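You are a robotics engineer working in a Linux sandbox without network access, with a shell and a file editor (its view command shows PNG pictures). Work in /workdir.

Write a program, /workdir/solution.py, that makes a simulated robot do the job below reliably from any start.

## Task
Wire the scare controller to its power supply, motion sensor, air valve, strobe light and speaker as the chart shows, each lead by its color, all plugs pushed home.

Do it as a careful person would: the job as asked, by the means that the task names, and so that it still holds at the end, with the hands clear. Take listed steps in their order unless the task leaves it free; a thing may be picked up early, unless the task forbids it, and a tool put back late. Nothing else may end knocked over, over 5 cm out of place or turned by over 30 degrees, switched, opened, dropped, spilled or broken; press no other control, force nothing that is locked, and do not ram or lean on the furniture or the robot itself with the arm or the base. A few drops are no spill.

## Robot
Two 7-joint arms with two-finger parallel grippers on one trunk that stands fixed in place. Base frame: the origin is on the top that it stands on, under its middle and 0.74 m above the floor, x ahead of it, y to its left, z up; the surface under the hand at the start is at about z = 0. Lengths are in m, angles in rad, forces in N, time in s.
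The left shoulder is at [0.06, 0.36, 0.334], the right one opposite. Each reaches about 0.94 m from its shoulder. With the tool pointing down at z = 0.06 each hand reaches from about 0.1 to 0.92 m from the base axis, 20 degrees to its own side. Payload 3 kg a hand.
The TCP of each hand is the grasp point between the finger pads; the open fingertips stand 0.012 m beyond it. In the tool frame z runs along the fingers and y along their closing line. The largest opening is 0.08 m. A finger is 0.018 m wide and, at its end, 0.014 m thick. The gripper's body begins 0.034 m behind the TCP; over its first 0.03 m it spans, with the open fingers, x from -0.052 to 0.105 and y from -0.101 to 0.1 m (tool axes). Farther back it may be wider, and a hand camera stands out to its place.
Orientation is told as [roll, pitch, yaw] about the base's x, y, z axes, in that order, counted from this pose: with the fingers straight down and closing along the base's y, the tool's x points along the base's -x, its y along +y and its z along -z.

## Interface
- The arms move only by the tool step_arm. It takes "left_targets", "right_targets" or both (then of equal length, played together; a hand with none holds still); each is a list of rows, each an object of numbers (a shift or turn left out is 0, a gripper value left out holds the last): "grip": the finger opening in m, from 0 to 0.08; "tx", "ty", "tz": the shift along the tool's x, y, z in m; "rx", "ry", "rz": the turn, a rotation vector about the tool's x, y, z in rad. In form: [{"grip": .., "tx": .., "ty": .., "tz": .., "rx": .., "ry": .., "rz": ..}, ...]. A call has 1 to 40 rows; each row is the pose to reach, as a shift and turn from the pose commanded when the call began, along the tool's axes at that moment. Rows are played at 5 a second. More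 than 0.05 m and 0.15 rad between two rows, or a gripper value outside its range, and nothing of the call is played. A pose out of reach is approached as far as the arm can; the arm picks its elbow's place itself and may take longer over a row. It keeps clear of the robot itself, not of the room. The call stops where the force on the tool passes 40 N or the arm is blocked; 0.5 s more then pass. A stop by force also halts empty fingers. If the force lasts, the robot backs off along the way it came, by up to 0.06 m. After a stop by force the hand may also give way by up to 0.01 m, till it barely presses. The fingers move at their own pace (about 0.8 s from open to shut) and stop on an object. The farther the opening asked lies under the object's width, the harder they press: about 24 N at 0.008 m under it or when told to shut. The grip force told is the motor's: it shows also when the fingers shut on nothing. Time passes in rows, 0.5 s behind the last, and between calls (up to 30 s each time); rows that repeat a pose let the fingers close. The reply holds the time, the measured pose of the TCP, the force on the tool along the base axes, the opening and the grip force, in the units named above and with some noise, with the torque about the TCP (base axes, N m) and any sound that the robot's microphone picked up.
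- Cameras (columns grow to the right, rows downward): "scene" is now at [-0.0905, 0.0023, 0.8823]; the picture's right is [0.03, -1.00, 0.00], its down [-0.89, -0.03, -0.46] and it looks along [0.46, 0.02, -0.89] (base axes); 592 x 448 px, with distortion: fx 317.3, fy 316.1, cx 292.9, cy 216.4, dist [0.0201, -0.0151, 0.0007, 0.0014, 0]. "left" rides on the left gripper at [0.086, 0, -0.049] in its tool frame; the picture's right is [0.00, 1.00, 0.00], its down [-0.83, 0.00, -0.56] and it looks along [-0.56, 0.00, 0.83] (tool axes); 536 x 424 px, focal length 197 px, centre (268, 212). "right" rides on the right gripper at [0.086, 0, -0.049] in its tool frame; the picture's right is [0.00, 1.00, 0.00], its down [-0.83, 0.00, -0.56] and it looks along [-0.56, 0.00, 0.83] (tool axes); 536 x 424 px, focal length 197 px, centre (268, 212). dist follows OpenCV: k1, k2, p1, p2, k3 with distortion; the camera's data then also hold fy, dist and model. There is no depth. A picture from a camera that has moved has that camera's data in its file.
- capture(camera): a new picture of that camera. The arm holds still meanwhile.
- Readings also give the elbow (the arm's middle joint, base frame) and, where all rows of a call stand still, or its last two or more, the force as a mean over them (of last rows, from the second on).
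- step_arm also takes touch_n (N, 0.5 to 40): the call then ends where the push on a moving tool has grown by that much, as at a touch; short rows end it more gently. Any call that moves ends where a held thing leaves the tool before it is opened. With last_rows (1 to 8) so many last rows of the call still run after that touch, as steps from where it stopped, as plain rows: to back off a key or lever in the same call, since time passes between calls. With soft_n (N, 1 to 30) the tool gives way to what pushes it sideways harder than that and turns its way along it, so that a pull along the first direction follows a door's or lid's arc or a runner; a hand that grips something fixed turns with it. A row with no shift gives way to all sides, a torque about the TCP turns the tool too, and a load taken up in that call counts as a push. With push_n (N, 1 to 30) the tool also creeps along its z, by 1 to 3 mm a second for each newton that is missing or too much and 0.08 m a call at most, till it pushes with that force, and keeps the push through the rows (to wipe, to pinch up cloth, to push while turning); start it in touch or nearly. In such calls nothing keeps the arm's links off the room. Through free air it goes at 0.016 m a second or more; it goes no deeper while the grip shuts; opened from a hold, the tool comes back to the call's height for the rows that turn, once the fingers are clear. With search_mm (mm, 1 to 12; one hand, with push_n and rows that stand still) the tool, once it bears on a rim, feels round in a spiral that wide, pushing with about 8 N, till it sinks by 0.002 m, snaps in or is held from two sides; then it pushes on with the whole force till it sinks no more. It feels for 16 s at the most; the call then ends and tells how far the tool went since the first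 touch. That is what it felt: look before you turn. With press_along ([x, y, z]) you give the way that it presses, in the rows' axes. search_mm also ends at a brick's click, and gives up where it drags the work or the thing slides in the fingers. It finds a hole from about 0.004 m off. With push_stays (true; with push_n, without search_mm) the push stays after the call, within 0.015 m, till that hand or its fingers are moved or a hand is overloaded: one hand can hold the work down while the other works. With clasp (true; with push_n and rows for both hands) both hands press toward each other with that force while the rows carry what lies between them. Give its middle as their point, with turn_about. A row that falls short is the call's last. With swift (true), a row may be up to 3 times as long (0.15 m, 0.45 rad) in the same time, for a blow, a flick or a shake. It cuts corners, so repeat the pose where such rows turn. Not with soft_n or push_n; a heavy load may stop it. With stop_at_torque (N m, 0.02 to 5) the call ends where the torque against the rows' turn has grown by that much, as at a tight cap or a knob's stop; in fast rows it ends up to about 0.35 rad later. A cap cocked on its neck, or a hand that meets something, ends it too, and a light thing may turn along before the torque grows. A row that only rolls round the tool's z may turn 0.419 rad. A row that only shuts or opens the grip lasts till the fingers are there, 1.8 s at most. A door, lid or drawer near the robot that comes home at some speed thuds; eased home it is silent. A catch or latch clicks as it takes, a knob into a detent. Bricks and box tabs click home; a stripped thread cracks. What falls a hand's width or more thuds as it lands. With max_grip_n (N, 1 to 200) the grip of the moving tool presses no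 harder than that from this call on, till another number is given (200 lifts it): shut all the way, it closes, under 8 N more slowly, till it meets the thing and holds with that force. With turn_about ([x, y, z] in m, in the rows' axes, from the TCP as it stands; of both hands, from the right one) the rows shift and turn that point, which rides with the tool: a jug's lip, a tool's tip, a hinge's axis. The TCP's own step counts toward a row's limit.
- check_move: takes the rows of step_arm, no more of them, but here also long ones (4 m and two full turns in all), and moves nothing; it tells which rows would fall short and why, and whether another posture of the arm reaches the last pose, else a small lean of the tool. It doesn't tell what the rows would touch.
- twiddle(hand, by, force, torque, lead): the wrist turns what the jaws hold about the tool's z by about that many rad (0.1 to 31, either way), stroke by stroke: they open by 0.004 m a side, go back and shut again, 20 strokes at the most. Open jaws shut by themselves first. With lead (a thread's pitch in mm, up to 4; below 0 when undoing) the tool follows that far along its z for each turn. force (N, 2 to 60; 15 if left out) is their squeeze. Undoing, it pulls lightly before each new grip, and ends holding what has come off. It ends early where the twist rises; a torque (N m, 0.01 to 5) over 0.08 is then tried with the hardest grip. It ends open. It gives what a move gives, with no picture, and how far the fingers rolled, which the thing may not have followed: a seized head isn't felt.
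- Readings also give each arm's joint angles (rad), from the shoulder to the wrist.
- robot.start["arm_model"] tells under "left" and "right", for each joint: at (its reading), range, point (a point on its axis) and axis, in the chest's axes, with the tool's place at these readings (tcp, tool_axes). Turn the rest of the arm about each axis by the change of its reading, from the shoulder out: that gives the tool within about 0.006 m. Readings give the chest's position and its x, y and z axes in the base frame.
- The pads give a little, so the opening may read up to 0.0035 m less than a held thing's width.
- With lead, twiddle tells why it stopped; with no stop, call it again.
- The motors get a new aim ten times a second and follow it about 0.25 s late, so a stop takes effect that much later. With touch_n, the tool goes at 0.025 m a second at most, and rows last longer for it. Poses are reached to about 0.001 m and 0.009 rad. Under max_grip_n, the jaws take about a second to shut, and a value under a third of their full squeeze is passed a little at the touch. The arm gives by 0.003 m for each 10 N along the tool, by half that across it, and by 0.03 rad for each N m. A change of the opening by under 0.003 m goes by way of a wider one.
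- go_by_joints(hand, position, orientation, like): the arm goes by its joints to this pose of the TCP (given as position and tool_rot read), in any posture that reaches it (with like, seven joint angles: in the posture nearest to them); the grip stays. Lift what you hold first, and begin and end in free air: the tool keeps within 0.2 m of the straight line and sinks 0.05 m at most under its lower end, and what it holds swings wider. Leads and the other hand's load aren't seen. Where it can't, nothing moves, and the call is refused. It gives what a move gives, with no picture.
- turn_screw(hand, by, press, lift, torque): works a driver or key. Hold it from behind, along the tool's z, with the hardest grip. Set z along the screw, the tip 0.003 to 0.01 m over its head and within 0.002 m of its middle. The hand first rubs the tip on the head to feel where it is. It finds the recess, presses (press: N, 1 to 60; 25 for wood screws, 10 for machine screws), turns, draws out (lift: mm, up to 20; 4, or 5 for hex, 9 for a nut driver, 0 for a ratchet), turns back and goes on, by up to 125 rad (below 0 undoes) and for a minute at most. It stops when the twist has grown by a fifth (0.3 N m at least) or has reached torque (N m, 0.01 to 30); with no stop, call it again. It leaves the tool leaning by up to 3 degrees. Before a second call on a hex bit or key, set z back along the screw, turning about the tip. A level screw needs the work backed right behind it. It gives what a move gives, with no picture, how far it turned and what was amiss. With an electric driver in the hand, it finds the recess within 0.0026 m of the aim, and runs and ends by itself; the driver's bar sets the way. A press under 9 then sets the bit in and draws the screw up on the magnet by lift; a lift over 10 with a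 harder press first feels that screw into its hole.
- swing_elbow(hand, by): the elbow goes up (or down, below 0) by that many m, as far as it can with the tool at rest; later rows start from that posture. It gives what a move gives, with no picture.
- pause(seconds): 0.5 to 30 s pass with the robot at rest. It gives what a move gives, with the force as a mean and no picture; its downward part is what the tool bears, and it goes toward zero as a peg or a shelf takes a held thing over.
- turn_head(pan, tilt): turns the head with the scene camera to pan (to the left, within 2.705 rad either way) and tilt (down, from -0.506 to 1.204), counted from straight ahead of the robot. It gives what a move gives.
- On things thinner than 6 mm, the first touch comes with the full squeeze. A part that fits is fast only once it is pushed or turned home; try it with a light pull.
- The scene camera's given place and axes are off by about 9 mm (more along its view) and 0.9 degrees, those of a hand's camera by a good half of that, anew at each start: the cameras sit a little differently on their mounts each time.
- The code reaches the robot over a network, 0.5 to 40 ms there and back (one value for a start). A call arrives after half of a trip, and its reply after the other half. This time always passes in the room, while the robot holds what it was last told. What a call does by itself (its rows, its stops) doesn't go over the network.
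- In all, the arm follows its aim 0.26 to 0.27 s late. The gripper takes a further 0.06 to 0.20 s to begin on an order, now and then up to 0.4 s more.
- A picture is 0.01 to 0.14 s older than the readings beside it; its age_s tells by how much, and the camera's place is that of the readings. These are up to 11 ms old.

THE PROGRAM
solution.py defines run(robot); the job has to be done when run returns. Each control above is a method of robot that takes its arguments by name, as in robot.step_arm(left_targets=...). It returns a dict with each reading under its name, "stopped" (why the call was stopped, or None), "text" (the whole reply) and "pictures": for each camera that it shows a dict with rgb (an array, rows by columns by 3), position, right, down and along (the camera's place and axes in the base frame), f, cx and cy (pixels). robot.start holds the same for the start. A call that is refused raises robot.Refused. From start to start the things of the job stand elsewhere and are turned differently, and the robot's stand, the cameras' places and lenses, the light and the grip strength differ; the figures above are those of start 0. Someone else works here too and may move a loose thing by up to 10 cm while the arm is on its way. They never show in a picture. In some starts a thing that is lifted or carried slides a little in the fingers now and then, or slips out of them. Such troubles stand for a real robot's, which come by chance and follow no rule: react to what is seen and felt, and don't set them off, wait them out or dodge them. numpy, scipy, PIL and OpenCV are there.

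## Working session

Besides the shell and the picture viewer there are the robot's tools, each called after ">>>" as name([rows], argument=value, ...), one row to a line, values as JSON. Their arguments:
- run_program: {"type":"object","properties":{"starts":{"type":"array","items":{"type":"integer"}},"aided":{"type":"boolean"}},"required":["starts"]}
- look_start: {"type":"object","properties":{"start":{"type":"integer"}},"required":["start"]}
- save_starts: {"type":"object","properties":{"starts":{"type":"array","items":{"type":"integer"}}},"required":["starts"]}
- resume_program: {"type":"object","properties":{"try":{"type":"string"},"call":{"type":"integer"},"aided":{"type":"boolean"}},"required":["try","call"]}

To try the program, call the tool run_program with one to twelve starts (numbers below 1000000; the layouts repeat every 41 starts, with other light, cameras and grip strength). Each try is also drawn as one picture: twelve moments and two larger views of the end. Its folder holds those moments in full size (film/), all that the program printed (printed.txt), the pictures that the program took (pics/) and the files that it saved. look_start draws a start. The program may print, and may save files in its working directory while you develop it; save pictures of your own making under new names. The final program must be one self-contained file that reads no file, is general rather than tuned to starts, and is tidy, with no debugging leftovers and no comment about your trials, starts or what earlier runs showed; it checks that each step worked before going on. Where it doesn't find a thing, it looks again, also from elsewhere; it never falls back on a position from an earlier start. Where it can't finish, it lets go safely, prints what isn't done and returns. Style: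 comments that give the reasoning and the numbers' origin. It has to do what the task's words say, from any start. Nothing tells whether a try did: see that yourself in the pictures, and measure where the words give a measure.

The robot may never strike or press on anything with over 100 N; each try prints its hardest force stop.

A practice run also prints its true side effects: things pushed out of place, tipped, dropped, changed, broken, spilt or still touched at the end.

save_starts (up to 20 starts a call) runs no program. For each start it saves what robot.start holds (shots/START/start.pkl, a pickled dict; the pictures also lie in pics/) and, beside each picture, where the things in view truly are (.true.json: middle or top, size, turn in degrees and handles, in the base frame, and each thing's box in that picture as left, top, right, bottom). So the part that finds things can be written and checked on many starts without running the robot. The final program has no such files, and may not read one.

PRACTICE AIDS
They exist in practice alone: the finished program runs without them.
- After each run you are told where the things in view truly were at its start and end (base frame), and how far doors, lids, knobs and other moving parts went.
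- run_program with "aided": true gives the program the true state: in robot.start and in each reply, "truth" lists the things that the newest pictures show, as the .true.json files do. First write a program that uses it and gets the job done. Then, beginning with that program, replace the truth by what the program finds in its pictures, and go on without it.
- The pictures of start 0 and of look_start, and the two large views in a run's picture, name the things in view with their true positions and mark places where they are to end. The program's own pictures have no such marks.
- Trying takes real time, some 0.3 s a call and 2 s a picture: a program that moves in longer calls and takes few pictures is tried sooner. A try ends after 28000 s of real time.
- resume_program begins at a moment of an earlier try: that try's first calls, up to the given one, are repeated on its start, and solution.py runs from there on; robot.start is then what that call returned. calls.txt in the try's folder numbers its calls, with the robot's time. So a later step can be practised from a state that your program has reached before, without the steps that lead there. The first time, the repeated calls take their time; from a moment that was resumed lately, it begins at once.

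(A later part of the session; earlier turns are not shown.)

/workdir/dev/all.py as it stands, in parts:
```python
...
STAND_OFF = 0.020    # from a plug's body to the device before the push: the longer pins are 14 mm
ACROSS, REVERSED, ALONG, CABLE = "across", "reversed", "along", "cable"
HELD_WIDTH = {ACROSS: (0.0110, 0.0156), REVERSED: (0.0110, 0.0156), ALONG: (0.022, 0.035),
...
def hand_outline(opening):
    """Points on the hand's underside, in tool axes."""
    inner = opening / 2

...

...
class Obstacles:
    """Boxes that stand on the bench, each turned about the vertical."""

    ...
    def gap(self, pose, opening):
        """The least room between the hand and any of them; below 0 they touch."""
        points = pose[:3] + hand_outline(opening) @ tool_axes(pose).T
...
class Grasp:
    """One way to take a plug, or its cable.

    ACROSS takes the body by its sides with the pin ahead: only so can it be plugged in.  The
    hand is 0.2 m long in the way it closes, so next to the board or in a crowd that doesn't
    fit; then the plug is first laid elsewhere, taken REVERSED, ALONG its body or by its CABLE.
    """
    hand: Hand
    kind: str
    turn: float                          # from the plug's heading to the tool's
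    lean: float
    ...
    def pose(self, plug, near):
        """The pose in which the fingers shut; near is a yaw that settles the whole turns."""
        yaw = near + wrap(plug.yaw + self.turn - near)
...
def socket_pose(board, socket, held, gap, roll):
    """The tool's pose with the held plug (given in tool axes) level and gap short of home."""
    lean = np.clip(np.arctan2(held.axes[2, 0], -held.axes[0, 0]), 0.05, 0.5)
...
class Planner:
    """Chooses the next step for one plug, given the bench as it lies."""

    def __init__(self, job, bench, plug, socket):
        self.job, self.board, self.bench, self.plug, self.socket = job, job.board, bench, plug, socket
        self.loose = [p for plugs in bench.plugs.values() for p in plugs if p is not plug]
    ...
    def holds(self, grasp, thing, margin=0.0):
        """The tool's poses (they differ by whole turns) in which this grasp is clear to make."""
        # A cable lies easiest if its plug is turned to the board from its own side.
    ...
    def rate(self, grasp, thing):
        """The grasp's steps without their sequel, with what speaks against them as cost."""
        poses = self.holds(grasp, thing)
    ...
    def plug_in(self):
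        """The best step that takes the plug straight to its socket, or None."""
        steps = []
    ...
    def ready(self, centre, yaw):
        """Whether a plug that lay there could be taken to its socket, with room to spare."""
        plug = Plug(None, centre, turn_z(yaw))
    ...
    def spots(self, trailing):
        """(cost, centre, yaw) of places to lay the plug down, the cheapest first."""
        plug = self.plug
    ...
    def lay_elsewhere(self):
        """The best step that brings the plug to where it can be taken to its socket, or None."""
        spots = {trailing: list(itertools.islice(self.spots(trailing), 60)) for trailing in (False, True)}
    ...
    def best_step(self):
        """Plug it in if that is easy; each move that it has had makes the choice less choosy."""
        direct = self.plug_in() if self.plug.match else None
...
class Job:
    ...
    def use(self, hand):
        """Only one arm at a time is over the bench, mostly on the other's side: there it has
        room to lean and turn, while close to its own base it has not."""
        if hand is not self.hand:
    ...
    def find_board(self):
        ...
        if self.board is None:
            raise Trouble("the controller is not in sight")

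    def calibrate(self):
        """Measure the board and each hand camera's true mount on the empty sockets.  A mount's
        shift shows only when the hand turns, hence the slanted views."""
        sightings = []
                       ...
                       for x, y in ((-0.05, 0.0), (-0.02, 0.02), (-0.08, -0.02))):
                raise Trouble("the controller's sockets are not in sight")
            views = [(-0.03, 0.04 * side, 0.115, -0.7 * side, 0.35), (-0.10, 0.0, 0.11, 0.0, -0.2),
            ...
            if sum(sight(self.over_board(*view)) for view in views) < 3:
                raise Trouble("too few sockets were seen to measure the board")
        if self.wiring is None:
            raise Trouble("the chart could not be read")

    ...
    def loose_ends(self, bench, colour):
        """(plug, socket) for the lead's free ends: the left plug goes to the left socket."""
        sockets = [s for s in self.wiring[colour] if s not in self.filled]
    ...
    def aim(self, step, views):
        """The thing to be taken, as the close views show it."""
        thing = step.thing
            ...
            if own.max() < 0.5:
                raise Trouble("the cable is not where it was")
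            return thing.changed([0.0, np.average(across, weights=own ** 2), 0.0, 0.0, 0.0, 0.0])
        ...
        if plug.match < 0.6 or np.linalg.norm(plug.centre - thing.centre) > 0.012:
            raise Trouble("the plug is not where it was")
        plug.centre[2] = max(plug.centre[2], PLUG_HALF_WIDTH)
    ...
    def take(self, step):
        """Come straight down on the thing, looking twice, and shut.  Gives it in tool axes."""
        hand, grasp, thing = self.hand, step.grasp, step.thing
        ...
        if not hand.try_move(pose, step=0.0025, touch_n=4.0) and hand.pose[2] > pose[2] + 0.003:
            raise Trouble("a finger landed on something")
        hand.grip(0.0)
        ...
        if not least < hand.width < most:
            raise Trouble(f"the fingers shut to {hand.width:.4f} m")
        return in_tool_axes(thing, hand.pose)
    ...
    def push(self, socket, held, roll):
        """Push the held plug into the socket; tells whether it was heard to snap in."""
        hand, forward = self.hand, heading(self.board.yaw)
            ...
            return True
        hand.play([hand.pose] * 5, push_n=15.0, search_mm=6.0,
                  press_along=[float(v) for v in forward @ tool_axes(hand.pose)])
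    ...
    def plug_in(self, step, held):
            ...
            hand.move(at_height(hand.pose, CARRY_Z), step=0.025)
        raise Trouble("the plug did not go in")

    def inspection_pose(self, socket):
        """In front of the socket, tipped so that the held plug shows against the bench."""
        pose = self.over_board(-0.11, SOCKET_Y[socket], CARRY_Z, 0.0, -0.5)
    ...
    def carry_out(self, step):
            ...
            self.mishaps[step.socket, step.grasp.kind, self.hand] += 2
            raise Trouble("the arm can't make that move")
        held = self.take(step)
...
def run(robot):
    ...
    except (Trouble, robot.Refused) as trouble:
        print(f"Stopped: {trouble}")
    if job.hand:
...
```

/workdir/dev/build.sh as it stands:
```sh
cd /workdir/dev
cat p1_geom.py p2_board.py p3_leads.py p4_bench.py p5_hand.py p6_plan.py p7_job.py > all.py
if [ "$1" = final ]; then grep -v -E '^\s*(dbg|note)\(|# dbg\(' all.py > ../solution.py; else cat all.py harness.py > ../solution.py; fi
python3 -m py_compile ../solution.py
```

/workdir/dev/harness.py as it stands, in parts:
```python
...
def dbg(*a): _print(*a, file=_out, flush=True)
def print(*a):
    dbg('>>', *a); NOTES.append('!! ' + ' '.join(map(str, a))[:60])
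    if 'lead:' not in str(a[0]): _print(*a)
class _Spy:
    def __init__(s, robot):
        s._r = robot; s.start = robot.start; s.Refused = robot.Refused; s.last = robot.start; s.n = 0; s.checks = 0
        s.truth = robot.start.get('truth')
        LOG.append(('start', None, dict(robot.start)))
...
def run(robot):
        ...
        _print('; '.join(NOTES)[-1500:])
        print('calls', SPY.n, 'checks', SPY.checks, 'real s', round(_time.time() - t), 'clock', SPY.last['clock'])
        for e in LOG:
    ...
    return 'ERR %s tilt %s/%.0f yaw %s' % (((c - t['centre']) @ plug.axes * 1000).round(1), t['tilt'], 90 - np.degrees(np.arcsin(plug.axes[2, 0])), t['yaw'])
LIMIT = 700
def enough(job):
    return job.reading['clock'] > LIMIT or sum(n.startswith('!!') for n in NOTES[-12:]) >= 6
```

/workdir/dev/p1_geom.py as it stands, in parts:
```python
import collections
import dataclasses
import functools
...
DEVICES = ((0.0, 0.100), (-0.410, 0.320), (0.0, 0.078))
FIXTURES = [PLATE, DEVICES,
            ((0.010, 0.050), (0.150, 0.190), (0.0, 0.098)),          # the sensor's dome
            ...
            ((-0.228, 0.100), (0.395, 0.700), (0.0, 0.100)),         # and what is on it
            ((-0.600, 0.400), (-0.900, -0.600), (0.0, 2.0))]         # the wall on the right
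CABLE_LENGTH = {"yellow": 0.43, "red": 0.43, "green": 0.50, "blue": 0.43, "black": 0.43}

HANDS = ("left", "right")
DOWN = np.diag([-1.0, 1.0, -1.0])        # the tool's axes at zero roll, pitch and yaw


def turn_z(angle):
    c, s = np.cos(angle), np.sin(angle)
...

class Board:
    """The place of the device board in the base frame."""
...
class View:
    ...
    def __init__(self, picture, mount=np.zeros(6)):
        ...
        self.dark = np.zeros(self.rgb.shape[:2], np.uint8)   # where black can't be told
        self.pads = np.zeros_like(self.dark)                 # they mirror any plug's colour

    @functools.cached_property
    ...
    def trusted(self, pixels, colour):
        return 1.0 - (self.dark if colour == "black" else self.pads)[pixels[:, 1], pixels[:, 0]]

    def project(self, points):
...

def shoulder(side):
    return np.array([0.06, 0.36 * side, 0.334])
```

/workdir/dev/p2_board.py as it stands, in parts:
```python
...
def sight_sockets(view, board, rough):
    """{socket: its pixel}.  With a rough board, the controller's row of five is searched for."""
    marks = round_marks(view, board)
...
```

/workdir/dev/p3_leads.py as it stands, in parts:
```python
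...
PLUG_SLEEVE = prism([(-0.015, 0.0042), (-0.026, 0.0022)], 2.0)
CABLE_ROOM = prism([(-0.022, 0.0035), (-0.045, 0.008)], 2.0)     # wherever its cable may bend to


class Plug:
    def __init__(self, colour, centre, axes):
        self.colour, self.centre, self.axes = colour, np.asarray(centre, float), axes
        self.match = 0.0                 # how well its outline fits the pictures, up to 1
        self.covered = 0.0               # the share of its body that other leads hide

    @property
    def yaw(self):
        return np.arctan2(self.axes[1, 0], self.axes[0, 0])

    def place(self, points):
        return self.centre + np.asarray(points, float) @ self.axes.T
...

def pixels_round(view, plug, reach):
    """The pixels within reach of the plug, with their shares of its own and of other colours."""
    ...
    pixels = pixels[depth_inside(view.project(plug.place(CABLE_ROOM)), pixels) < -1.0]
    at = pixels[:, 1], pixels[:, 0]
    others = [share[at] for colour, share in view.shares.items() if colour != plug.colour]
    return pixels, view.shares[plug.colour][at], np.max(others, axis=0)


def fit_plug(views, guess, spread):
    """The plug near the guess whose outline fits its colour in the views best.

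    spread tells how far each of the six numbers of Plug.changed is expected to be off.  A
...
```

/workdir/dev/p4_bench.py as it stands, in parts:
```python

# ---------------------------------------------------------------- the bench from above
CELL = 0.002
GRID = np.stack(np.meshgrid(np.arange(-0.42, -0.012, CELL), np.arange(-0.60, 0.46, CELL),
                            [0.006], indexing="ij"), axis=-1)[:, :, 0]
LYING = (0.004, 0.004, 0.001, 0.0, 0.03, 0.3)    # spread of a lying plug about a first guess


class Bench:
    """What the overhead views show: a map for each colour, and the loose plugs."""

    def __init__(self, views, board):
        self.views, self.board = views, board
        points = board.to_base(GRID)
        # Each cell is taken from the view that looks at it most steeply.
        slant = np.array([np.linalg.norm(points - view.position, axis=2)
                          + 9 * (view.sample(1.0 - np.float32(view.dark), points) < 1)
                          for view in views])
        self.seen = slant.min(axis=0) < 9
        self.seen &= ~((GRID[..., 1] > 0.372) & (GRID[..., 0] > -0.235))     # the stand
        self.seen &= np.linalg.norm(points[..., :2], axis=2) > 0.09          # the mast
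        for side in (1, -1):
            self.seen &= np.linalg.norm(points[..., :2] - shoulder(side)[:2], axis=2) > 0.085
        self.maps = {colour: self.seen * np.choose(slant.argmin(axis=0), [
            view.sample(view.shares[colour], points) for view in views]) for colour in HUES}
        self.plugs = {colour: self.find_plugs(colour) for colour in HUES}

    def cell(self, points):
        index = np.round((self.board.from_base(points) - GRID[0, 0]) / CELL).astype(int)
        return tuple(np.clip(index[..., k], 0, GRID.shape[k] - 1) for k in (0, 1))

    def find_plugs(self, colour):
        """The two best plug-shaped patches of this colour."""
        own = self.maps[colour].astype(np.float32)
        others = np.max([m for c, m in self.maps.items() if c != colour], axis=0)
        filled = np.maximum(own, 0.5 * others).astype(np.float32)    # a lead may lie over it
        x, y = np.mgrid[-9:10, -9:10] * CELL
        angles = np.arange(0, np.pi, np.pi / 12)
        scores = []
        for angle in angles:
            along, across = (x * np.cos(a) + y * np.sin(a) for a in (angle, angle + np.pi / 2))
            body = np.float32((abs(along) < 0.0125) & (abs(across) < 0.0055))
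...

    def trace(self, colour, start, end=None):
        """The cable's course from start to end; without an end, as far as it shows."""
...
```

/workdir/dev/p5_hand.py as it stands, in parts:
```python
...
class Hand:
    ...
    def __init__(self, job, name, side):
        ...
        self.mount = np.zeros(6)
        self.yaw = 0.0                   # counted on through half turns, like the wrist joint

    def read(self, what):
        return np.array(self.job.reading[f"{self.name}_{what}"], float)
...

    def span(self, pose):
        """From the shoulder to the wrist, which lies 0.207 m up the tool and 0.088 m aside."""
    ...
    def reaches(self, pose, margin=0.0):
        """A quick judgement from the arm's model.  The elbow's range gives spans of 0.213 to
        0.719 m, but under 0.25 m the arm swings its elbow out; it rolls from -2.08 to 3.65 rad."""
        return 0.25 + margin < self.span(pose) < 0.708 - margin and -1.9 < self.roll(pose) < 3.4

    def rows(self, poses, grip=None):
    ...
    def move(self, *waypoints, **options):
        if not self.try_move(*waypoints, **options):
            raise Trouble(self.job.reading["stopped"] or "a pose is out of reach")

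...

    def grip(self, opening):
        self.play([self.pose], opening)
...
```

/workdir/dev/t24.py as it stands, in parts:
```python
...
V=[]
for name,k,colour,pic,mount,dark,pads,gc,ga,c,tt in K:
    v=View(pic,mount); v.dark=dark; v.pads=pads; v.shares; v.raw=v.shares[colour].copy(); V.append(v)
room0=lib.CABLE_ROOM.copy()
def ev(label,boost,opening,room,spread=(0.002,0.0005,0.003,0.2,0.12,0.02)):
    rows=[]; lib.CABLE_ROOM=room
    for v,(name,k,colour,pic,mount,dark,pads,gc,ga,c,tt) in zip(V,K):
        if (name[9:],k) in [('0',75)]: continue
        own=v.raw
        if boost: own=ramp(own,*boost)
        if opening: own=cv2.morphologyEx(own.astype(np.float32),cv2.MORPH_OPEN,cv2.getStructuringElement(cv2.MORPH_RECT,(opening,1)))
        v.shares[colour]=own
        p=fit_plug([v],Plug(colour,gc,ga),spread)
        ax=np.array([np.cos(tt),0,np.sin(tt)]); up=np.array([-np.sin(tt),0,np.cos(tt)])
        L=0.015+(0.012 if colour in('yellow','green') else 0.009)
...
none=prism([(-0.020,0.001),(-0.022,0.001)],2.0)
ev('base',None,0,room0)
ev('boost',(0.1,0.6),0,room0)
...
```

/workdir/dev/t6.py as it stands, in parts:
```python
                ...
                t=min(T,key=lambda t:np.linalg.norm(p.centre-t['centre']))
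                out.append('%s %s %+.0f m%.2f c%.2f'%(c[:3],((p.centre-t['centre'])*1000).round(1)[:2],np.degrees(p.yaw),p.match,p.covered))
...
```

```bash
cd /workdir/dev; python3 - <<'E'
s=open('t24.py').read()
s=s[:s.index("ev('base'")]+'''
P=[]
for name,k,colour,pic,mount,dark,pads,gc,ga,c,tt in K:
    if (name[9:],k) in [('0',75)]: continue
    p=Plug(colour,gc,ga); ax=np.array([np.cos(tt),0,np.sin(tt)]); up=np.array([-np.sin(tt),0,np.cos(tt)]); L=0.015+(0.012 if colour in('yellow','green') else 0.009)
    P.append([(p.place([L,0,0])-(c+L*ax))@up*1000, np.degrees(np.arcsin(p.axes[2,0])-tt)])
P=np.array(P)
for lab,b,room in (('a',(0.1,0.5),[(-0.022,0.003),(-0.034,0.0035)]),('b',(0.1,0.4),[(-0.022,0.003),(-0.034,0.0035)]),('c',(0.1,0.4),[(-0.022,0.0025),(-0.032,0.0028)]),('d',(0.1,0.4),[(-0.022,0.003),(-0.040,0.003)])):
    a=ev(lab,b,0,prism(room,2.0))[:,:2]
    for w in (0.5,0.7,1):
        m=w*a+(1-w)*P; print('   ',w,m.mean(0),m.std(0),abs(m).max(0))
    m=np.where((a[:,:1]>P[:,:1]),a,P); print('    max',m.mean(0),m.std(0),abs(m).max(0))
'''
open('t24.py','w').write(s)
E
python3 t24.py
```

```text
a mean [-0.1456 -0.5826  0.9722] sd [0.7914 1.0787 0.0099] min [-2.1659 -3.8028  0.9171] max [1.0934 1.9416 0.9874]
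    0.5 [-0.3325 -0.786 ] [0.6338 1.2809] [2.1129 4.7642]
    0.7 [-0.2577 -0.7046] [0.6468 1.1063] [2.0386 4.3796]
    1 [-0.1456 -0.5826] [0.7914 1.0787] [2.1659 3.8028]
    max [ 0.1046 -0.2886] [0.6009 1.1981] [1.7755 5.7256]
b mean [-0.0321 -0.3792  0.9737] sd [0.7679 1.0317 0.0094] min [-2.0143 -3.5614  0.9223] max [1.1614 1.9784 0.9874]
    0.5 [-0.2758 -0.6843] [0.6287 1.2876] [2.0473 4.6435]
    0.7 [-0.1783 -0.5623] [0.6346 1.1003] [1.9427 4.2106]
    1 [-0.0321 -0.3792] [0.7679 1.0317] [2.0143 3.5614]
    max [ 0.1735 -0.1878] [0.6108 1.1954] [1.7755 5.7256]
c mean [ 0.0067 -0.2234  0.9743] sd [0.7632 0.9826 0.0098] min [-1.9368 -3.171   0.9159] max [1.4175 2.8439 0.9858]
    0.5 [-0.2563 -0.6064] [0.6201 1.2349] [1.96   4.4483]
    0.7 [-0.1511 -0.4532] [0.6259 1.035 ] [1.8884 3.9373]
    1 [ 0.0067 -0.2234] [0.7632 0.9826] [1.9368 3.171 ]
    max [ 0.2029 -0.0858] [0.6172 1.19  ] [1.7755 5.7256]
d mean [-0.0283 -0.3688  0.9736] sd [0.7632 0.9761 0.0094] min [-1.9815 -3.3635  0.9206] max [1.1725 1.5472 0.9863]
    0.5 [-0.2739 -0.6791] [0.6243 1.2576] [2.0203 4.5446]
    0.7 [-0.1757 -0.555 ] [0.6294 1.056 ] [1.9197 4.0721]
    1 [-0.0283 -0.3688] [0.7632 0.9761] [1.9815 3.3635]
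    max [ 0.178  -0.1718] [0.6101 1.1833] [1.7755 5.7256]
```

```bash
cd /workdir/dev; python3 - <<'E'
def sub(path,old,new):
    s=open(path).read(); assert s.count(old)==1,(path,old,s.count(old)); open(path,'w').write(s.replace(old,new))
# ---- p1
sub('p1_geom.py','import collections\n','''"""Wire the scare controller as its chart shows.

The hand cameras measure the board, read the chart and map the leads by colour.  Then, again
and again: look at the bench, choose one step and carry it out.  A step takes a plug to its
socket, or first lays it where it can be taken well.  Nothing is assumed to have stayed where it
was, so a failed step only leads to another look.  At the end every plug is pressed home.
"""
import collections
''')
sub('p1_geom.py','''FIXTURES = [''','''WALL_Y = -0.600
FIXTURES = [''')
sub('p1_geom.py','''            ((-0.600, 0.400), (-0.900, -0.600), (0.0, 2.0))]         # the wall on the right
''','''            ((-0.600, 0.400), (-0.900, WALL_Y), (0.0, 2.0))]         # the wall on the right
SEATED_PLUG = ((-0.042, 0.0), (-0.0095, 0.0095), (-0.009, 0.009))    # about its socket
''')
sub('p1_geom.py','''        self.pads = np.zeros_like(self.dark)                 # they mirror any plug's colour
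''','''        self.blind = np.zeros_like(self.dark)                # where no loose lead can
''')
sub('p1_geom.py','''        return 1.0 - (self.dark if colour == "black" else self.pads)[pixels[:, 1], pixels[:, 0]]
''','''        at = pixels[:, 1], pixels[:, 0]
        return (1.0 - self.blind[at]) * (1.0 - self.dark[at] * (colour == "black"))

    def slant(self, points):
        """The tangent of the angle between the vertical and the line of sight."""
        line = self.position - points
        return np.linalg.norm(line[..., :2], axis=-1) / line[..., 2]
''')
sub('p1_geom.py','''def shoulder(side):
    return np.array([0.06, 0.36 * side, 0.334])
''','')
sub('p1_geom.py','''def turn_z(angle):''','''def shoulder(side):
    return np.array([0.06, 0.36 * side, 0.334])


def turn_z(angle):''')
s=open('p1_geom.py').read().rstrip('\n')+'\n'; open('p1_geom.py','w').write(s)
sub('p1_geom.py','''DOWN = np.diag([-1.0, 1.0, -1.0])        # the tool's axes at zero roll, pitch and yaw
''','''DOWN = np.diag([-1.0, 1.0, -1.0])        # the tool's axes at zero roll, pitch and yaw
CAMERA = np.array([0.086, 0.0, -0.049])  # in tool axes
''')
# ---- p3
sub('p3_leads.py','''CABLE_ROOM = prism([(-0.022, 0.0035), (-0.045, 0.008)], 2.0)     # wherever its cable may bend to
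''','''LYING_CABLE = prism([(-0.022, 0.0035), (-0.045, 0.008)], 2.0)    # wherever it may bend to
HELD_CABLE = prism([(-0.022, 0.003), (-0.040, 0.003)], 2.0)      # seen end on, it hides more
''')
s=open('p3_leads.py').read()
s=s[:s.index('def pixels_round')]+'''def pixels_round(view, plug, reach, held):
    """The pixels within reach of the plug, with their shares of its own and of other colours."""
    corners = view.project(plug.place(np.vstack([PLUG_BODY, PLUG_SLEEVE])))
    low = np.maximum(corners.min(axis=0) - reach, 0).astype(int)
    high = np.minimum(corners.max(axis=0) + reach + 1, view.rgb.shape[1::-1]).astype(int)
    pixels = np.mgrid[low[0]:max(high[0], low[0]), low[1]:max(high[1], low[1])].reshape(2, -1).T
    pixels = pixels[plug_depth(view, plug, pixels) > -reach]
    # The cable has the plug's colour, and would draw the outline along itself.
    cable = view.project(plug.place(HELD_CABLE if held else LYING_CABLE))
    pixels = pixels[depth_inside(cable, pixels) < -1.0]
    at = pixels[:, 1], pixels[:, 0]
    own = view.shares[plug.colour][at]
    others = [share[at] for colour, share in view.shares.items() if colour != plug.colour]
    # A held plug's top is seen at a flat angle, and there it mirrors the bench.
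    return pixels, ramp(own, 0.1, 0.4) if held else own, np.max(others, axis=0)


def fit_plug(views, guess, spread, held=False):
    """The plug near the guess whose outline fits its colour in the views best.

    spread tells how far each of the six numbers of Plug.changed is expected to be off.  A
    seventh number is fitted along: blur makes a colour spill over its edge by some 0.4 pixel.
    """
    spread = np.r_[spread, 0.4]
    free = spread > 0
    change = np.zeros(7)

    def misses(values, patches, blur):
        change[free] = values * spread[free]
        plug, spill = guess.changed(change[:6]), 0.15 + change[6]
        parts = [weight * (np.tanh((plug_depth(view, plug, pixels) + spill) / blur) / 2 + 0.5 - own)
                 for view, pixels, own, weight in patches]
        return np.concatenate(parts + [1.2 * values])

    values = np.zeros(free.sum())
    for reach, blur in ((12, 3.0), (5, 1.4), (3, 0.9)):      # first coarsely, then at the edge
        patches = []
        for view in views:
            pixels, own, other = pixels_round(view, guess.changed(change[:6]), reach, held)
            weight = 1 - ramp(other - own, 0.2, 0.6)         # other leads may hide it
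            patches.append((view, pixels, own, weight * view.trusted(pixels, guess.colour)))
        values = least_squares(misses, values, args=(patches, blur), ftol=1e-3, max_nfev=12).x
        change[free] = values * spread[free]
    plug = guess.changed(change[:6])
    matches = []
    for view in views:
        pixels, own, other = pixels_round(view, plug, 3, held)
        inside = plug_depth(view, plug, pixels) > 0
        weight = view.trusted(pixels, plug.colour) * (other - own < 0.4)
        matches.append(weight @ (own * inside) / (weight @ np.maximum(own, inside) + 9))
        core = depth_inside(view.project(plug.place(PLUG_BODY)), pixels) > 1.5
        plug.covered = max(plug.covered, (core & (other - own > 0.5)).sum() / (core.sum() + 1))
    plug.match = min(matches)
    # A plug goes in at any roll about its pin, so the roll is not kept.
    plug.axes = plug.changed([0, 0, 0, -np.arctan2(plug.axes[2, 1], plug.axes[2, 2]), 0, 0]).axes
    return plug
'''
open('p3_leads.py','w').write(s)
# ---- p4
s=open('p4_bench.py').read()
tail=s[s.index('    def trace('):]
head='''

# ---------------------------------------------------------------- the bench from above
CELL = 0.002
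GRID = np.stack(np.meshgrid(np.arange(-0.42, -0.012, CELL), np.arange(-0.60, 0.46, CELL),
                            [0.006], indexing="ij"), axis=-1)[:, :, 0]
LYING = (0.004, 0.004, 0.001, 0.0, 0.03, 0.3)    # spread of a lying plug about a first guess


def patch_of(xs, ys, z=0.0):
    return np.stack(np.meshgrid(xs, ys, [z], indexing="ij"), axis=-1)[:, :, 0]


def shows_seated(views, board, socket, colour):
    """Whether a plug's rear end shows in front of this socket.  The rest of it is seen against
    the device, whose glossy face takes on any colour."""
    rear = patch_of(np.linspace(-0.029, -0.023, 4), np.linspace(-0.003, 0.003, 4), 0.003)
    view = min(views, key=lambda view: view.slant(board.socket(socket)))
    return view.sample(view.shares[colour], board.to_base(SOCKETS[socket] + rear)).mean() > 0.45


class Bench:
    """What the overhead views show: a map for each colour, and the loose plugs."""

    def __init__(self, views, board):
        self.views, self.board = views, board
        points = board.to_base(GRID)
        # Each cell is taken from the view that looks at it most steeply: the leads that are
        # plugged in arch through the air, and from aside they seem to lie elsewhere.
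        slants = [view.slant(points)
                  + 9 * (view.sample(1.0 - np.float32(view.dark | view.blind), points) < 1)
                  for view in views]
        self.choice = np.argmin(slants, axis=0)
        self.seen = np.min(slants, axis=0) < 9
        self.seen &= ~((GRID[..., 1] > 0.372) & (GRID[..., 0] > -0.235))     # the stand
        self.seen &= np.linalg.norm(points[..., :2], axis=2) > 0.09          # the mast
        for side in (1, -1):
            self.seen &= np.linalg.norm(points[..., :2] - shoulder(side)[:2], axis=2) > 0.085
        self.maps = {colour: self.seen * np.choose(self.choice, [
            view.sample(view.shares[colour], points) for view in views]) for colour in HUES}
        self.plugs = {colour: self.find_plugs(colour) for colour in HUES}

    def cell(self, points):
        index = np.round((self.board.from_base(points) - GRID[0, 0]) / CELL).astype(int)
        return tuple(np.clip(index[..., k], 0, GRID.shape[k] - 1) for k in (0, 1))

    def view_of(self, point):
        return self.views[self.choice[self.cell(point)]]

    def find_plugs(self, colour):
        """The two best plug-shaped patches of this colour."""
        own = self.maps[colour].astype(np.float32)
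        others = np.max([m for c, m in self.maps.items() if c != colour], axis=0)
        filled = np.maximum(own, 0.5 * others).astype(np.float32)    # a lead may lie over it
        x, y = np.mgrid[-9:10, -9:10] * CELL
        angles = np.arange(0, np.pi, np.pi / 12)
        scores = []
        for angle in angles:
            along, across = (x * np.cos(a) + y * np.sin(a) for a in (angle, angle + np.pi / 2))
            body = np.float32((abs(along) < 0.0125) & (abs(across) < 0.0055))
            scores.append(np.minimum(cv2.filter2D(filled, -1, body / body.sum()),
                                     cv2.filter2D(own, -1, 1.3 * body / body.sum())))
        score = np.max(scores, axis=0)
        plugs = []
        for _ in range(7):
            at = np.unravel_index(score.argmax(), score.shape)
            if score[at] < 0.6:
                break
            centre = self.board.to_base([*GRID[at][:2], PLUG_HALF_WIDTH])
            yaw = self.board.yaw + angles[np.argmax([s[at] for s in scores])]
            # The sleeve and the cable behind it tell the plug's rear from its front.
            both = [fit_plug([self.view_of(centre)], Plug(colour, centre, turn_z(way)), LYING)
                    for way in (yaw, yaw + np.pi)]
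            plug = max(both, key=lambda p: p.match + 0.4 * self.tail(p))
            if plug.match > 0.6:
                plugs.append(plug)
            for spot in (centre, *plug.place([[0.008, 0, 0], [-0.008, 0, 0], [-0.022, 0, 0]])):
                distance = np.linalg.norm((GRID - self.board.from_base(spot))[..., :2], axis=2)
                score[distance < 0.011] = 0
        plugs.sort(key=lambda p: -p.match)
        return [plug for i, plug in enumerate(plugs) if all(
            np.linalg.norm(plug.centre - better.centre) > 0.013 for better in plugs[:i])][:2]

    def tail(self, plug):
        """How much of its cable (0 to 1) shows behind the plug, beyond the length of a pin."""
        fan = [[[-0.022, 0.0, 0.0] - radius * heading(angle) for angle in np.linspace(-0.8, 0.8, 25)]
               for radius in np.arange(0.008, 0.036, 0.002)]
        return self.cables(plug.place(fan), [plug.colour]).max(axis=1).mean()

    def cables(self, points, colours):
        """How much (0 to 1) of a lead with one of these colours lies at each of the points."""
        at = self.cell(points)
        shares = [self.maps[colour][at] for colour in colours]
        return ramp(np.max(shares + [np.zeros(at[0].shape)], axis=0), 0.1, 0.4)

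    def crossings(self, plug, course, colours):
        """How far behind the plug's middle leads of these colours pass over it or its cable."""
        line = np.vstack([plug.place([[0.023, 0.0, 0.0], [-0.023, 0.0, 0.0]]), course[2:]])
        behind = np.arange(-0.023, 0.048, 0.001)
        line = np.stack([np.interp(behind + 0.023, lengths_along(line), v) for v in line.T], axis=1)
        aside = np.cross(np.gradient(line, axis=0) / 0.001, [0.0, 0.0, 1.0])
        strip = line[:, None] + aside[:, None] * np.c_[[-0.005, -0.0015, 0.0, 0.0015, 0.005]]
        view = self.view_of(plug.centre)
        hidden = view.sample(view.shares[plug.colour], strip)[:, 1:4].max(axis=1) < 0.4
        over = np.zeros(len(line), bool)
        for colour in colours:
            other = view.sample(view.shares[colour], strip) > 0.4
            nearby = ndimage.maximum_filter1d(other, 21, axis=0)     # it goes on at both sides
            over |= hidden & other[:, 2] & nearby[:, 0] & nearby[:, 4]
        return behind[over]

'''
head=head.replace('''def shows_seated''','''def lengths_along(line):
    return np.r_[0.0, np.cumsum(np.linalg.norm(np.diff(line, axis=0), axis=1))]


def shows_seated''')
head=head.replace('''GRID = np.stack(np.meshgrid(np.arange(-0.42, -0.012, CELL), np.arange(-0.60, 0.46, CELL),
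                            [0.006], indexing="ij"), axis=-1)[:, :, 0]
''','''GRID = patch_of(np.arange(-0.42, -0.012, CELL), np.arange(WALL_Y, 0.46, CELL), 0.006)
''').replace('''def patch_of(xs, ys, z=0.0):
    return np.stack(np.meshgrid(xs, ys, [z], indexing="ij"), axis=-1)[:, :, 0]


''','')
open('p4_bench.py','w').write(head+tail)
sub('p1_geom.py','''class Board:''','''def patch_of(xs, ys, z=0.0):
    """A level grid of points."""
    return np.stack(np.meshgrid(xs, ys, [z], indexing="ij"), axis=-1)[:, :, 0]


class Board:''')
# ---- p5
sub('p5_hand.py','''        self.yaw = 0.0                   # counted on through half turns, like the wrist joint
''','''        self.yaw = 0.0                   # counted on through half turns, like the wrist joint
        self.elbow_room = False
''')
sub('p5_hand.py','''        """A quick judgement from the arm's model.  The elbow's range gives spans of 0.213 to
        0.719 m, but under 0.25 m the arm swings its elbow out; it rolls from -2.08 to 3.65 rad."""
        return 0.25 + margin < self.span(pose) < 0.708 - margin and -1.9 < self.roll(pose) < 3.4
''','''        """A quick judgement from the arm's model: the elbow's range gives spans of 0.213 to
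        0.719 m, and the last joint rolls from -2.08 to 3.65 rad.  Under 0.25 m or -1.9 rad the
        arm helps itself by swinging its elbow out by some 0.1 m."""
        span, roll = self.span(pose), self.roll(pose)
        least_span, least_roll = 0.25, -1.9
        if self.elbow_room:
            least_span, least_roll = 0.235, max(-2.4, -1.7 - 15 * (span - 0.235))
        return least_span + margin < span < 0.708 - margin and least_roll < roll < 3.4

    def strain(self, pose):
        """A cost for poses that fold the arm or its wrist tightly."""
        return 0.5 * (self.span(pose) < 0.3) + 0.5 * (self.roll(pose) < -1.9)
''')
s=open('p5_hand.py').read()
s=s[:s.index('    def grip(self')]+'''    def lower(self, pose, touch_n=4.0):
        """Go down the last bit gently; gives how far above the pose the hand has ended."""
        self.try_move(pose, step=0.0025, touch_n=touch_n)
        return self.pose[2] - pose[2]

    def press(self, direction, force, **options):
        along = direction @ tool_axes(self.pose)
        self.play([self.pose] * 5, push_n=force, press_along=along.tolist(), **options)

    def grip(self, opening):
        self.play([self.pose], opening)

    def look(self):
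        view = View(self.robot.capture(camera=self.name)["pictures"][self.name], self.mount)
        pose, inner = self.pose, self.width / 2
        for side in (1, -1):             # the pads are dark, and they mirror any plug's colour
            finger = ((-0.0095, 0.0095), (side * (inner - 0.001), side * (inner + 0.015)),
                      (-0.034, 0.0125))
            view.mark(view.blind, pose[:3] + box_corners(finger) @ tool_axes(pose).T)
        view.dark |= view.blind
        board = self.job.board
        for box in (PLATE, DEVICES):
            view.mark(view.dark, board.to_base(box_corners(box)))
        for socket in self.job.filled:
            view.mark(view.blind, board.to_base(SOCKETS[socket] + box_corners(SEATED_PLUG)))
        return view
'''
open('p5_hand.py','w').write(s)
E
cat > p6_plan.py <<'E'


# ---------------------------------------------------------------- planning
LEAN = 0.26          # lifts the hand's front over the devices, and keeps its camera off the bench
CARRY_Z = 0.105      # the hand and a held plug pass over the devices
STAND_OFF = 0.020    # from a plug's body to the device before the push: the longer pins are 14 mm
ACROSS, REVERSED, ALONG, CABLE = "across", "reversed", "along", "cable"
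# What the opening reads with a good hold: a plug is 14 by 30 mm, a cable 3.5 mm thick.
HELD_WIDTH = {ACROSS: (0.0110, 0.0160), REVERSED: (0.0110, 0.0160), ALONG: (0.022, 0.035),
              CABLE: (0.001, 0.0055)}


@functools.lru_cache(None)
def hand_outline(opening):
    """Points on the hand's underside, in tool axes."""
    inner = opening / 2

    def both_sides(xs, ys, z):
        return [(x, side * y, z) for x in xs for y in ys for side in (1, -1)]

    return np.array(
        both_sides((-0.009, 0.0, 0.009), inner + np.array([0.0, 0.007, 0.014]), 0.012)  # fingers
        + both_sides((-0.009, 0.009), [inner + 0.016], -0.008)
        + both_sides((-0.011, 0.011), [inner + 0.022], -0.02)
        + both_sides((-0.018, 0.018), np.linspace(0.0, 0.101, 11), -0.034)              # palm
        + both_sides((-0.032, 0.032), np.linspace(0.0, 0.104, 5), -0.06)
        + both_sides([-0.052], (0.0, 0.02), -0.045)                                     # its nose
        + both_sides(np.linspace(0.03, 0.104, 7), (0.0, 0.012, 0.024), -0.036))         # camera


class Obstacles:
    """Boxes that stand on the bench, each turned about the vertical."""

    def __init__(self, board, filled=(), plugs=()):
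        self.boxes = []
        for box in FIXTURES:
            self.add(board.origin, board.yaw, box)
        for socket in filled:            # with the stiff first piece of its cable
            self.add(board.socket(socket), board.yaw, ((-0.05, 0.0), (-0.008, 0.008), (0, 0.0495)))
        for side in (1, -1):             # the arms' bases, with the room that they are given
            self.add(shoulder(side), 0.0, ((-0.2, 0.095), (-0.095, 0.095), (0, 0.4)))
        self.add(np.zeros(3), 0.0, ((-0.2, 0.06), (-0.055, 0.055), (0, 1.0)))        # the mast
        for plug in plugs:
            top = plug.centre[2] + 0.008
            self.add(plug.centre, plug.yaw, ((-0.016, 0.016), (-0.0078, 0.0078), (0, top)))
            self.add(plug.centre, plug.yaw, ((-0.028, 0.028), (-0.003, 0.003), (0, top - 0.005)))
        self.boxes = np.array(self.boxes)

    def add(self, origin, yaw, box):
        middle = origin + turn_z(yaw) @ np.mean(box, axis=1)
        halves = np.ptp(box[:2], axis=1) / 2
        self.boxes.append([*middle[:2], np.cos(yaw), np.sin(yaw), *halves, box[2][1]])

    def gap(self, pose, opening):
        """The least room between the hand and any of them; below 0 they touch."""
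        points = pose[:3] + hand_outline(opening) @ tool_axes(pose).T
        x, y, cos, sin, half_x, half_y, top = self.boxes.T[:, :, None]
        dx, dy = points[:, 0] - x, points[:, 1] - y
        return np.maximum.reduce([abs(dx * cos + dy * sin) - half_x,
                                  abs(dy * cos - dx * sin) - half_y, points[:, 2] - top]).min()


@dataclasses.dataclass
class Grasp:
    """One way to take a plug, or its cable.

    ACROSS takes the body by its sides with the pin ahead: only so can it be plugged in.  The
    hand is 0.2 m long in the way it closes, so next to the board or in a crowd that doesn't
    fit; then the plug is first laid elsewhere, taken REVERSED, ALONG its body or by its CABLE.
    """
    hand: Hand
    kind: str
    turn: float                          # from the plug's heading to the tool's
    lean: float
    opening: float
    low: float = 0.0015                  # from the plug's underside up to the fingertips
    aside: float = 0.0                   # shifts the fingers across the plug
    cost: float = 0.0

    def pose(self, plug, near):
        """The pose in which the fingers shut; near is a yaw that settles the whole turns."""
        pose = make_pose(plug.centre, near + wrap(plug.yaw + self.turn - near), self.lean)
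        if self.kind == ALONG:           # the fingertips rest on the pin and the sleeve
            shift = [self.aside, 0.0, -0.012 - 0.003]
        else:
            radius = 0.002 if self.kind == CABLE else PLUG_HALF_WIDTH
            lowest = self.low - radius + 0.009 * np.sin(self.lean)
            shift = [0.0, self.aside, -0.012 - lowest / np.cos(self.lean)]
        return shifted(pose, tool_axes(pose) @ shift)


@dataclasses.dataclass
class Step:
    """Take the thing (the plug, or a spot on its cable); then plug it in, or lay it down."""
    cost: float
    grasp: Grasp
    plug: Plug
    thing: Plug
    yaw: float                           # of the tool as it takes hold
    socket: int
    place: np.ndarray = None             # the tool's pose for laying it down
    roll: float = 0.0                    # of the tool at the socket


def in_tool_axes(plug, pose):
    axes = tool_axes(pose)
    return Plug(plug.colour, (plug.centre - pose[:3]) @ axes, axes.T @ plug.axes)


def well_held(lean):
    """A plug as it sits in the hand when all went as planned, in tool axes."""
    flat = Plug(None, [0.0, 0.0, PLUG_HALF_WIDTH], np.eye(3))
    return in_tool_axes(flat, Grasp(None, ACROSS, 0.0, lean, 0.0).pose(flat, 0.0))


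def socket_pose(board, socket, held, gap, roll):
    """The tool's pose with the held plug (given in tool axes) level and gap short of home."""
    lean = np.clip(np.arctan2(held.axes[2, 0], -held.axes[0, 0]), 0.05, 0.5)
    pose = make_pose(board.socket(socket), board.yaw, lean, roll)
    pin = tool_axes(pose) @ held.place([PLUG_HALF_LENGTH + 0.006, 0.0, 0.0])
    return shifted(pose, (0.006 - gap) * heading(board.yaw) - pin)


def ways_to_socket(board, socket, hands):
    """{(hand, lean): (roll, cost)}: with which least roll about the pin each of them gets there."""
    obstacles = Obstacles(board, set(range(len(SOCKETS))) - {socket})
    ways = {}
    for hand, lean in itertools.product(hands, (LEAN, 0.17, 0.35, 0.09)):
        for roll in -hand.side * np.arange(0.0, 0.25, 0.04):
            poses = [socket_pose(board, socket, well_held(lean), gap, roll) for gap in (0, STAND_OFF)]
            if all(hand.reaches(pose) and obstacles.gap(pose, 0.024) > 0.002 for pose in poses):
                ways[hand, lean] = roll, abs(roll) + 0.4 * hand.strain(poses[1])
                break
    return ways


class Planner:
    """Chooses the next step for one plug, given the bench as it lies.

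    Costs are rough odds of a mishap, scaled so that laying a plug elsewhere costs about 1.
    """

    def __init__(self, job, bench, plug, socket):
        self.job, self.board, self.bench = job, job.board, bench
        self.plug, self.socket, self.ways = plug, socket, job.ways[socket]
        self.loose = [p for plugs in bench.plugs.values() for p in plugs if p is not plug]
        self.obstacles = Obstacles(self.board, job.filled, self.loose)
        left, right = job.wiring[plug.colour]
        self.side, mate = (1, right) if socket == left else (-1, left)
        # The lead's far end: the other socket, the other plug, or out of sight.
        self.anchored = mate in job.filled
        self.far_end = next((p.centre for p in self.loose if p.colour == plug.colour), None)
        if self.anchored:
            self.far_end = self.board.socket(mate) - 0.04 * heading(self.board.yaw)
        self.course = bench.trace(plug.colour, plug.place([-0.025, 0.0, 0.0]), self.far_end)
        self.others = [colour for colour in HUES if colour != plug.colour]
        self.arches = [colour for colour in self.others if job.filled & set(job.wiring[colour])]
        # Lifted from under a lead that is plugged in, a plug would hook it and pull it out.
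        crossings = list(bench.crossings(plug, self.course, self.arches))
        self.pinned_at = max(crossings + [0.04] * (socket in job.caught), default=None)

    def mishaps(self, *key):
        return self.job.mishaps[(self.socket, *key)]

    def holds(self, grasp, thing, margin=0.0):
        """The tool's poses (they differ by whole turns) in which this grasp is clear to make."""
        # A cable lies easiest if its plug is turned to the board from its own side.
        poses = [grasp.pose(thing, self.side * quarters * np.pi / 2) for quarters in (1, -3)]
        poses = [pose for pose in poses if grasp.hand.reaches(pose, margin)
                 and grasp.hand.reaches(at_height(pose, CARRY_Z), margin)]
        least = margin + (0.0005 if grasp.kind == ALONG else 0.0015)
        return poses if poses and self.obstacles.gap(poses[0], grasp.opening) > least else []

    def in_the_way(self, grasp, thing):
        """The cost of the cables that lie where the fingers come down and close."""
        pose = grasp.pose(thing, 0.0)

        def share(inner, colours):
            across = np.arange(inner, grasp.opening / 2 + 0.016, 0.002)
            tips = patch_of(np.arange(-0.01, 0.011, 0.002), np.r_[across, -across], 0.012)
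            found = self.bench.cables(pose[:3] + tips @ tool_axes(pose).T, colours)
            return min(1.0, 8 * found.mean())

        if grasp.kind == CABLE:
            return 2.0 * max(share(0.0, self.others), share(0.006, [thing.colour]))
        if grasp.kind == ALONG:
            return max(0.4 * share(0.014, self.others), share(0.014, self.arches))
        # Fingertips 4.5 mm up pass over a lying cable, though not over one that hangs.
        lying = max(share(0.007, self.others), share(0.0105, [thing.colour]))
        return max((0.4 if grasp.low > 0.004 else 2.0) * lying, share(0.007, self.arches))

    def rate(self, grasp, thing):
        """The grasp's steps without their sequel, with what speaks against them as cost."""
        poses = self.holds(grasp, thing)
        if not poses:
            return []
        cost = (grasp.cost + self.in_the_way(grasp, thing)
                + 0.3 * (self.obstacles.gap(poses[0], grasp.opening) < 0.003)
                + 0.1 * (grasp.hand is not self.job.hand)
                + 0.5 * self.mishaps(grasp.kind) + 0.5 * self.mishaps(grasp.kind, grasp.hand))
        if grasp.kind != CABLE:
            cost += max(4.0 * (self.pinned_at is not None), 2.0 * (thing.covered > 0.05))
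        return [Step(cost + grasp.hand.strain(pose), grasp, self.plug, thing, pose[3], self.socket)
                for pose in poses]

    @staticmethod
    def by_the_sides(hand, kind, lean):
        """A low hold is the better one: held high, a plug tips when its pin meets the rim."""
        turn = 0.0 if kind == ACROSS else np.pi
        return [Grasp(hand, kind, turn, lean, opening, low, aside,
                      abs(lean - LEAN) + 60 * (low - 0.0015) + 10 * (0.028 - opening + abs(aside)))
                for opening, aside in ((0.028, 0.0), (0.022, 0.0), (0.024, 0.002), (0.024, -0.002))
                for low in (0.0015, 0.0045)]

    @staticmethod
    def by_the_ends(hand, turn):
        return [Grasp(hand, ALONG, turn, lean, 0.040, aside=aside,
                      cost=0.3 + 0.2 * lean + 30 * abs(aside))
                for lean in (0.09, 0.25, 0.33, 0.40) for aside in (0.0, -0.003, 0.003, 0.0055)]

    def plug_in(self):
        """The best step that takes the plug straight to its socket, or None."""
        steps = []
        for (hand, lean), (roll, cost) in self.ways.items():
            for grasp in self.by_the_sides(hand, ACROSS, lean):
                for step in self.rate(grasp, self.plug):
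                    step.roll = roll
                    step.cost += cost + 0.6 * (self.side * step.yaw < -np.pi / 2)
                    steps.append(step)
        return min(steps, key=lambda step: step.cost, default=None)

    def ready(self, centre, yaw):
        """Whether a plug that lay there could be taken to its socket, with room to spare."""
        plug = Plug(None, centre, turn_z(yaw))
        return any(self.holds(Grasp(hand, ACROSS, 0.0, lean, 0.034), plug, 0.008)
                   for hand, lean in self.ways if lean == LEAN or (hand, LEAN) not in self.ways)

    def spots(self, trailing):
        """(cost, centre, yaw) of places to lay the plug down, the cheapest first."""
        plug = self.plug
        grid = patch_of(np.arange(-0.34, -0.09, 0.015), np.arange(-0.40, 0.35, 0.015))
        centres = self.board.to_base(grid.reshape(-1, 3)) + [0.0, 0.0, PLUG_HALF_WIDTH]
        shift = (centres - plug.centre)[:, :2]
        distance = np.linalg.norm(shift, axis=1, keepdims=True)
        if trailing:                     # a dragged plug ends up pointing back the way it came
            yaws = np.arctan2(-shift[:, 1:], -shift[:, :1])
            cost = 9.0 * (distance < 0.06)
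            if self.pinned_at is not None:                   # straight back, and well clear
                cost += abs(wrap(yaws - plug.yaw)) + 9.0 * (distance < self.pinned_at + 0.06)
        else:
            turns = np.linspace(-0.9, 0.9, 7)
            yaws = np.tile(plug.yaw + turns, (len(centres), 1))
            cost = 0.35 * abs(turns) + 9.0 * (distance < 0.03)
        cost += 2.0 * distance
        if self.far_end is not None:
            span = np.linalg.norm((centres - self.far_end)[:, :2], axis=1, keepdims=True)
            if self.anchored:            # it must not get taut
                cost += 9.0 * (span > CABLE_LENGTH[plug.colour] - 0.07)
            else:                        # the stiff cable would push its other plug away
                pushed = np.linalg.norm((plug.centre - self.far_end)[:2]) - span
                cost += 2.0 * np.maximum(pushed - 0.03, 0)
        along = np.stack([np.cos(yaws), np.sin(yaws), 0 * yaws], axis=-1)
        aside = np.cross([0.0, 0.0, 1.0], along)
        under = [self.bench.cables(centres[:, None] + x * along + y * aside, self.others)
                 for x in np.linspace(-0.024, 0.024, 5) for y in np.linspace(-0.028, 0.028, 15)]
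        cost += 5.0 * np.mean(under, axis=0)
        for other in self.loose:
            cost += 9.0 * (np.linalg.norm(centres - other.centre, axis=1, keepdims=True) < 0.04)
        for flat in np.argsort(cost, axis=None):
            at = np.unravel_index(flat, cost.shape)
            if cost[at] > 5.0:
                return
            centre, yaw = centres[at[0]], yaws[at]
            # Let go, the springy cable turns the plug part of the way back to where it would
            # point by itself; a lead bends over some 0.25 m when its end is moved sideways.
            free = plug.yaw + np.arctan((centre - plug.centre) @ plug.axes[:, 1] / 0.25)
            back = 0.0 if trailing else 0.6 * wrap(free - yaw)
            if all(self.ready(centre, yaw + t) for t in (min(back, 0) - 0.15, max(back, 0) + 0.15)):
                yield cost[at], centre, yaw

    def plug_holds(self):
        """The best step, still without its place, of each sort of grasp on the plug itself."""
        for hand in self.job.hands:
            sorts = [self.by_the_sides(hand, kind, lean)
                     for kind in (ACROSS, REVERSED) for lean in (LEAN, 0.09)]
            for grasps in sorts + [self.by_the_ends(hand, turn) for turn in (np.pi / 2, -np.pi / 2)]:
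                rated = [step for grasp in grasps for step in self.rate(grasp, self.plug)]
                if rated and self.plug.match:
                    yield min(rated, key=lambda step: step.cost), 0.0

    def cable_holds(self):
        """The best steps that take the cable, each with how far behind the plug they take it."""
        course, colour = self.course, self.plug.colour
        behind = 0.025 + lengths_along(course)
        own = self.bench.maps[colour][self.bench.cell(course)]
        rated = []
        for i in range(6, len(course) - 6, 3):
            # Behind a plug in its socket the cable hangs in the air for about 0.1 m.
            hanging = self.anchored and behind[-1] - behind[i] < 0.11
            if hanging or own[i - 3:i + 4].min() < 0.15 or behind[i] < (self.pinned_at or 0) + 0.02:
                continue
            dx, dy, _ = course[i - 5] - course[i + 5]
            spot = Plug(colour, [*course[i, :2], 0.002], turn_z(np.arctan2(dy, dx)))
            for hand, turn in itertools.product(self.job.hands, (0.0, np.pi)):
                grasp = Grasp(hand, CABLE, turn, 0.0, 0.02, 0.0, cost=0.8 + 3.0 * behind[i])
                rated += [(step, behind[i]) for step in self.rate(grasp, spot)]
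        return sorted(rated, key=lambda pair: pair[0].cost)[:12]

    def lay_elsewhere(self):
        """The best step that brings the plug to where it can be taken to its socket, or None."""
        spots = [list(itertools.islice(self.spots(trailing), 60)) for trailing in (False, True)]
        best = None
        for step, behind in [*self.plug_holds(), *self.cable_holds()]:
            grasp = step.grasp
            trailing = grasp.kind == CABLE and (behind > 0.075 or self.pinned_at is not None)
            for cost, centre, yaw in spots[bool(trailing)]:
                if best and step.cost + cost >= best.cost:
                    break
                middle = [*(centre - behind * heading(yaw))[:2], step.thing.centre[2]]
                place = grasp.pose(Plug(None, middle, turn_z(yaw)), step.yaw)
                spare = CABLE_LENGTH[self.plug.colour] - behind - 0.05
                if self.anchored and np.linalg.norm(middle - self.far_end) > spare:
                    continue
                if (grasp.hand.reaches(place, 0.02)
                        and self.obstacles.gap(place, grasp.opening) > 0.003):
                    best = dataclasses.replace(step, cost=step.cost + cost, place=place)
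                    break
        return best

    def best_step(self):
        """Plug it in if that is easy; each move that it has had makes the choice less choosy."""
        direct = self.plug_in() if self.plug.match else None
        if direct and direct.cost < 0.8 + 0.4 * self.mishaps("moved"):
            return direct
        moved = self.lay_elsewhere()
        if moved:
            moved.cost += 0.8 + 0.3 * self.mishaps("moved")
        return min(filter(None, (direct, moved)), key=lambda step: step.cost, default=None)
E
cat > p7_job.py <<'E'


# ---------------------------------------------------------------- the job
DOWNWARD = -0.594    # at this lean the hand's camera looks straight down
SNAG_N = 4.0         # a lead weighs next to nothing, and 7.5 N pull a plug out of its socket
HOME_N = 20.0        # a plug that is well in line goes home with 9 N
ALL_SOCKETS = frozenset(range(len(SOCKETS)))


class Job:
    def __init__(self, robot):
        self.robot, self.reading = robot, robot.start
        self.hands = [Hand(self, "left", 1), Hand(self, "right", -1)]
        self.hand = None                 # the one at work; the other waits up at its side
        self.board = self.wiring = self.ways = None
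        self.colour = None               # of the lead in hand
        self.taken_at = None             # the pose in which the held plug was picked up
        self.tried = set()               # the sockets to which a plug has been brought,
        self.filled = set()              # those in which it sits,
        self.felt = set()                # those checked by touch since a lead was last moved,
        self.caught = set()              # and those whose plug is known to lie under a lead
        self.mishaps = collections.Counter()

    # ---- getting about
    def over_board(self, x, y, z, yaw=0.0, lean=0.0):
        return make_pose(self.board.to_base([x, y, z]), self.board.yaw + yaw, lean)

    def park(self, hand):
        if hand.pose[1] * hand.side < 0.0:
            hand.travel(make_pose([0.42, 0.06 * hand.side, 0.30]))
        hand.travel(make_pose([0.50, 0.33 * hand.side, 0.55]))

    def use(self, hand):
        """Only one arm at a time is over the bench, mostly on the other's side: there it has
        room to lean and turn, while close to its own base it has not."""
        if hand is not self.hand:
            if self.hand:
                self.park(self.hand)
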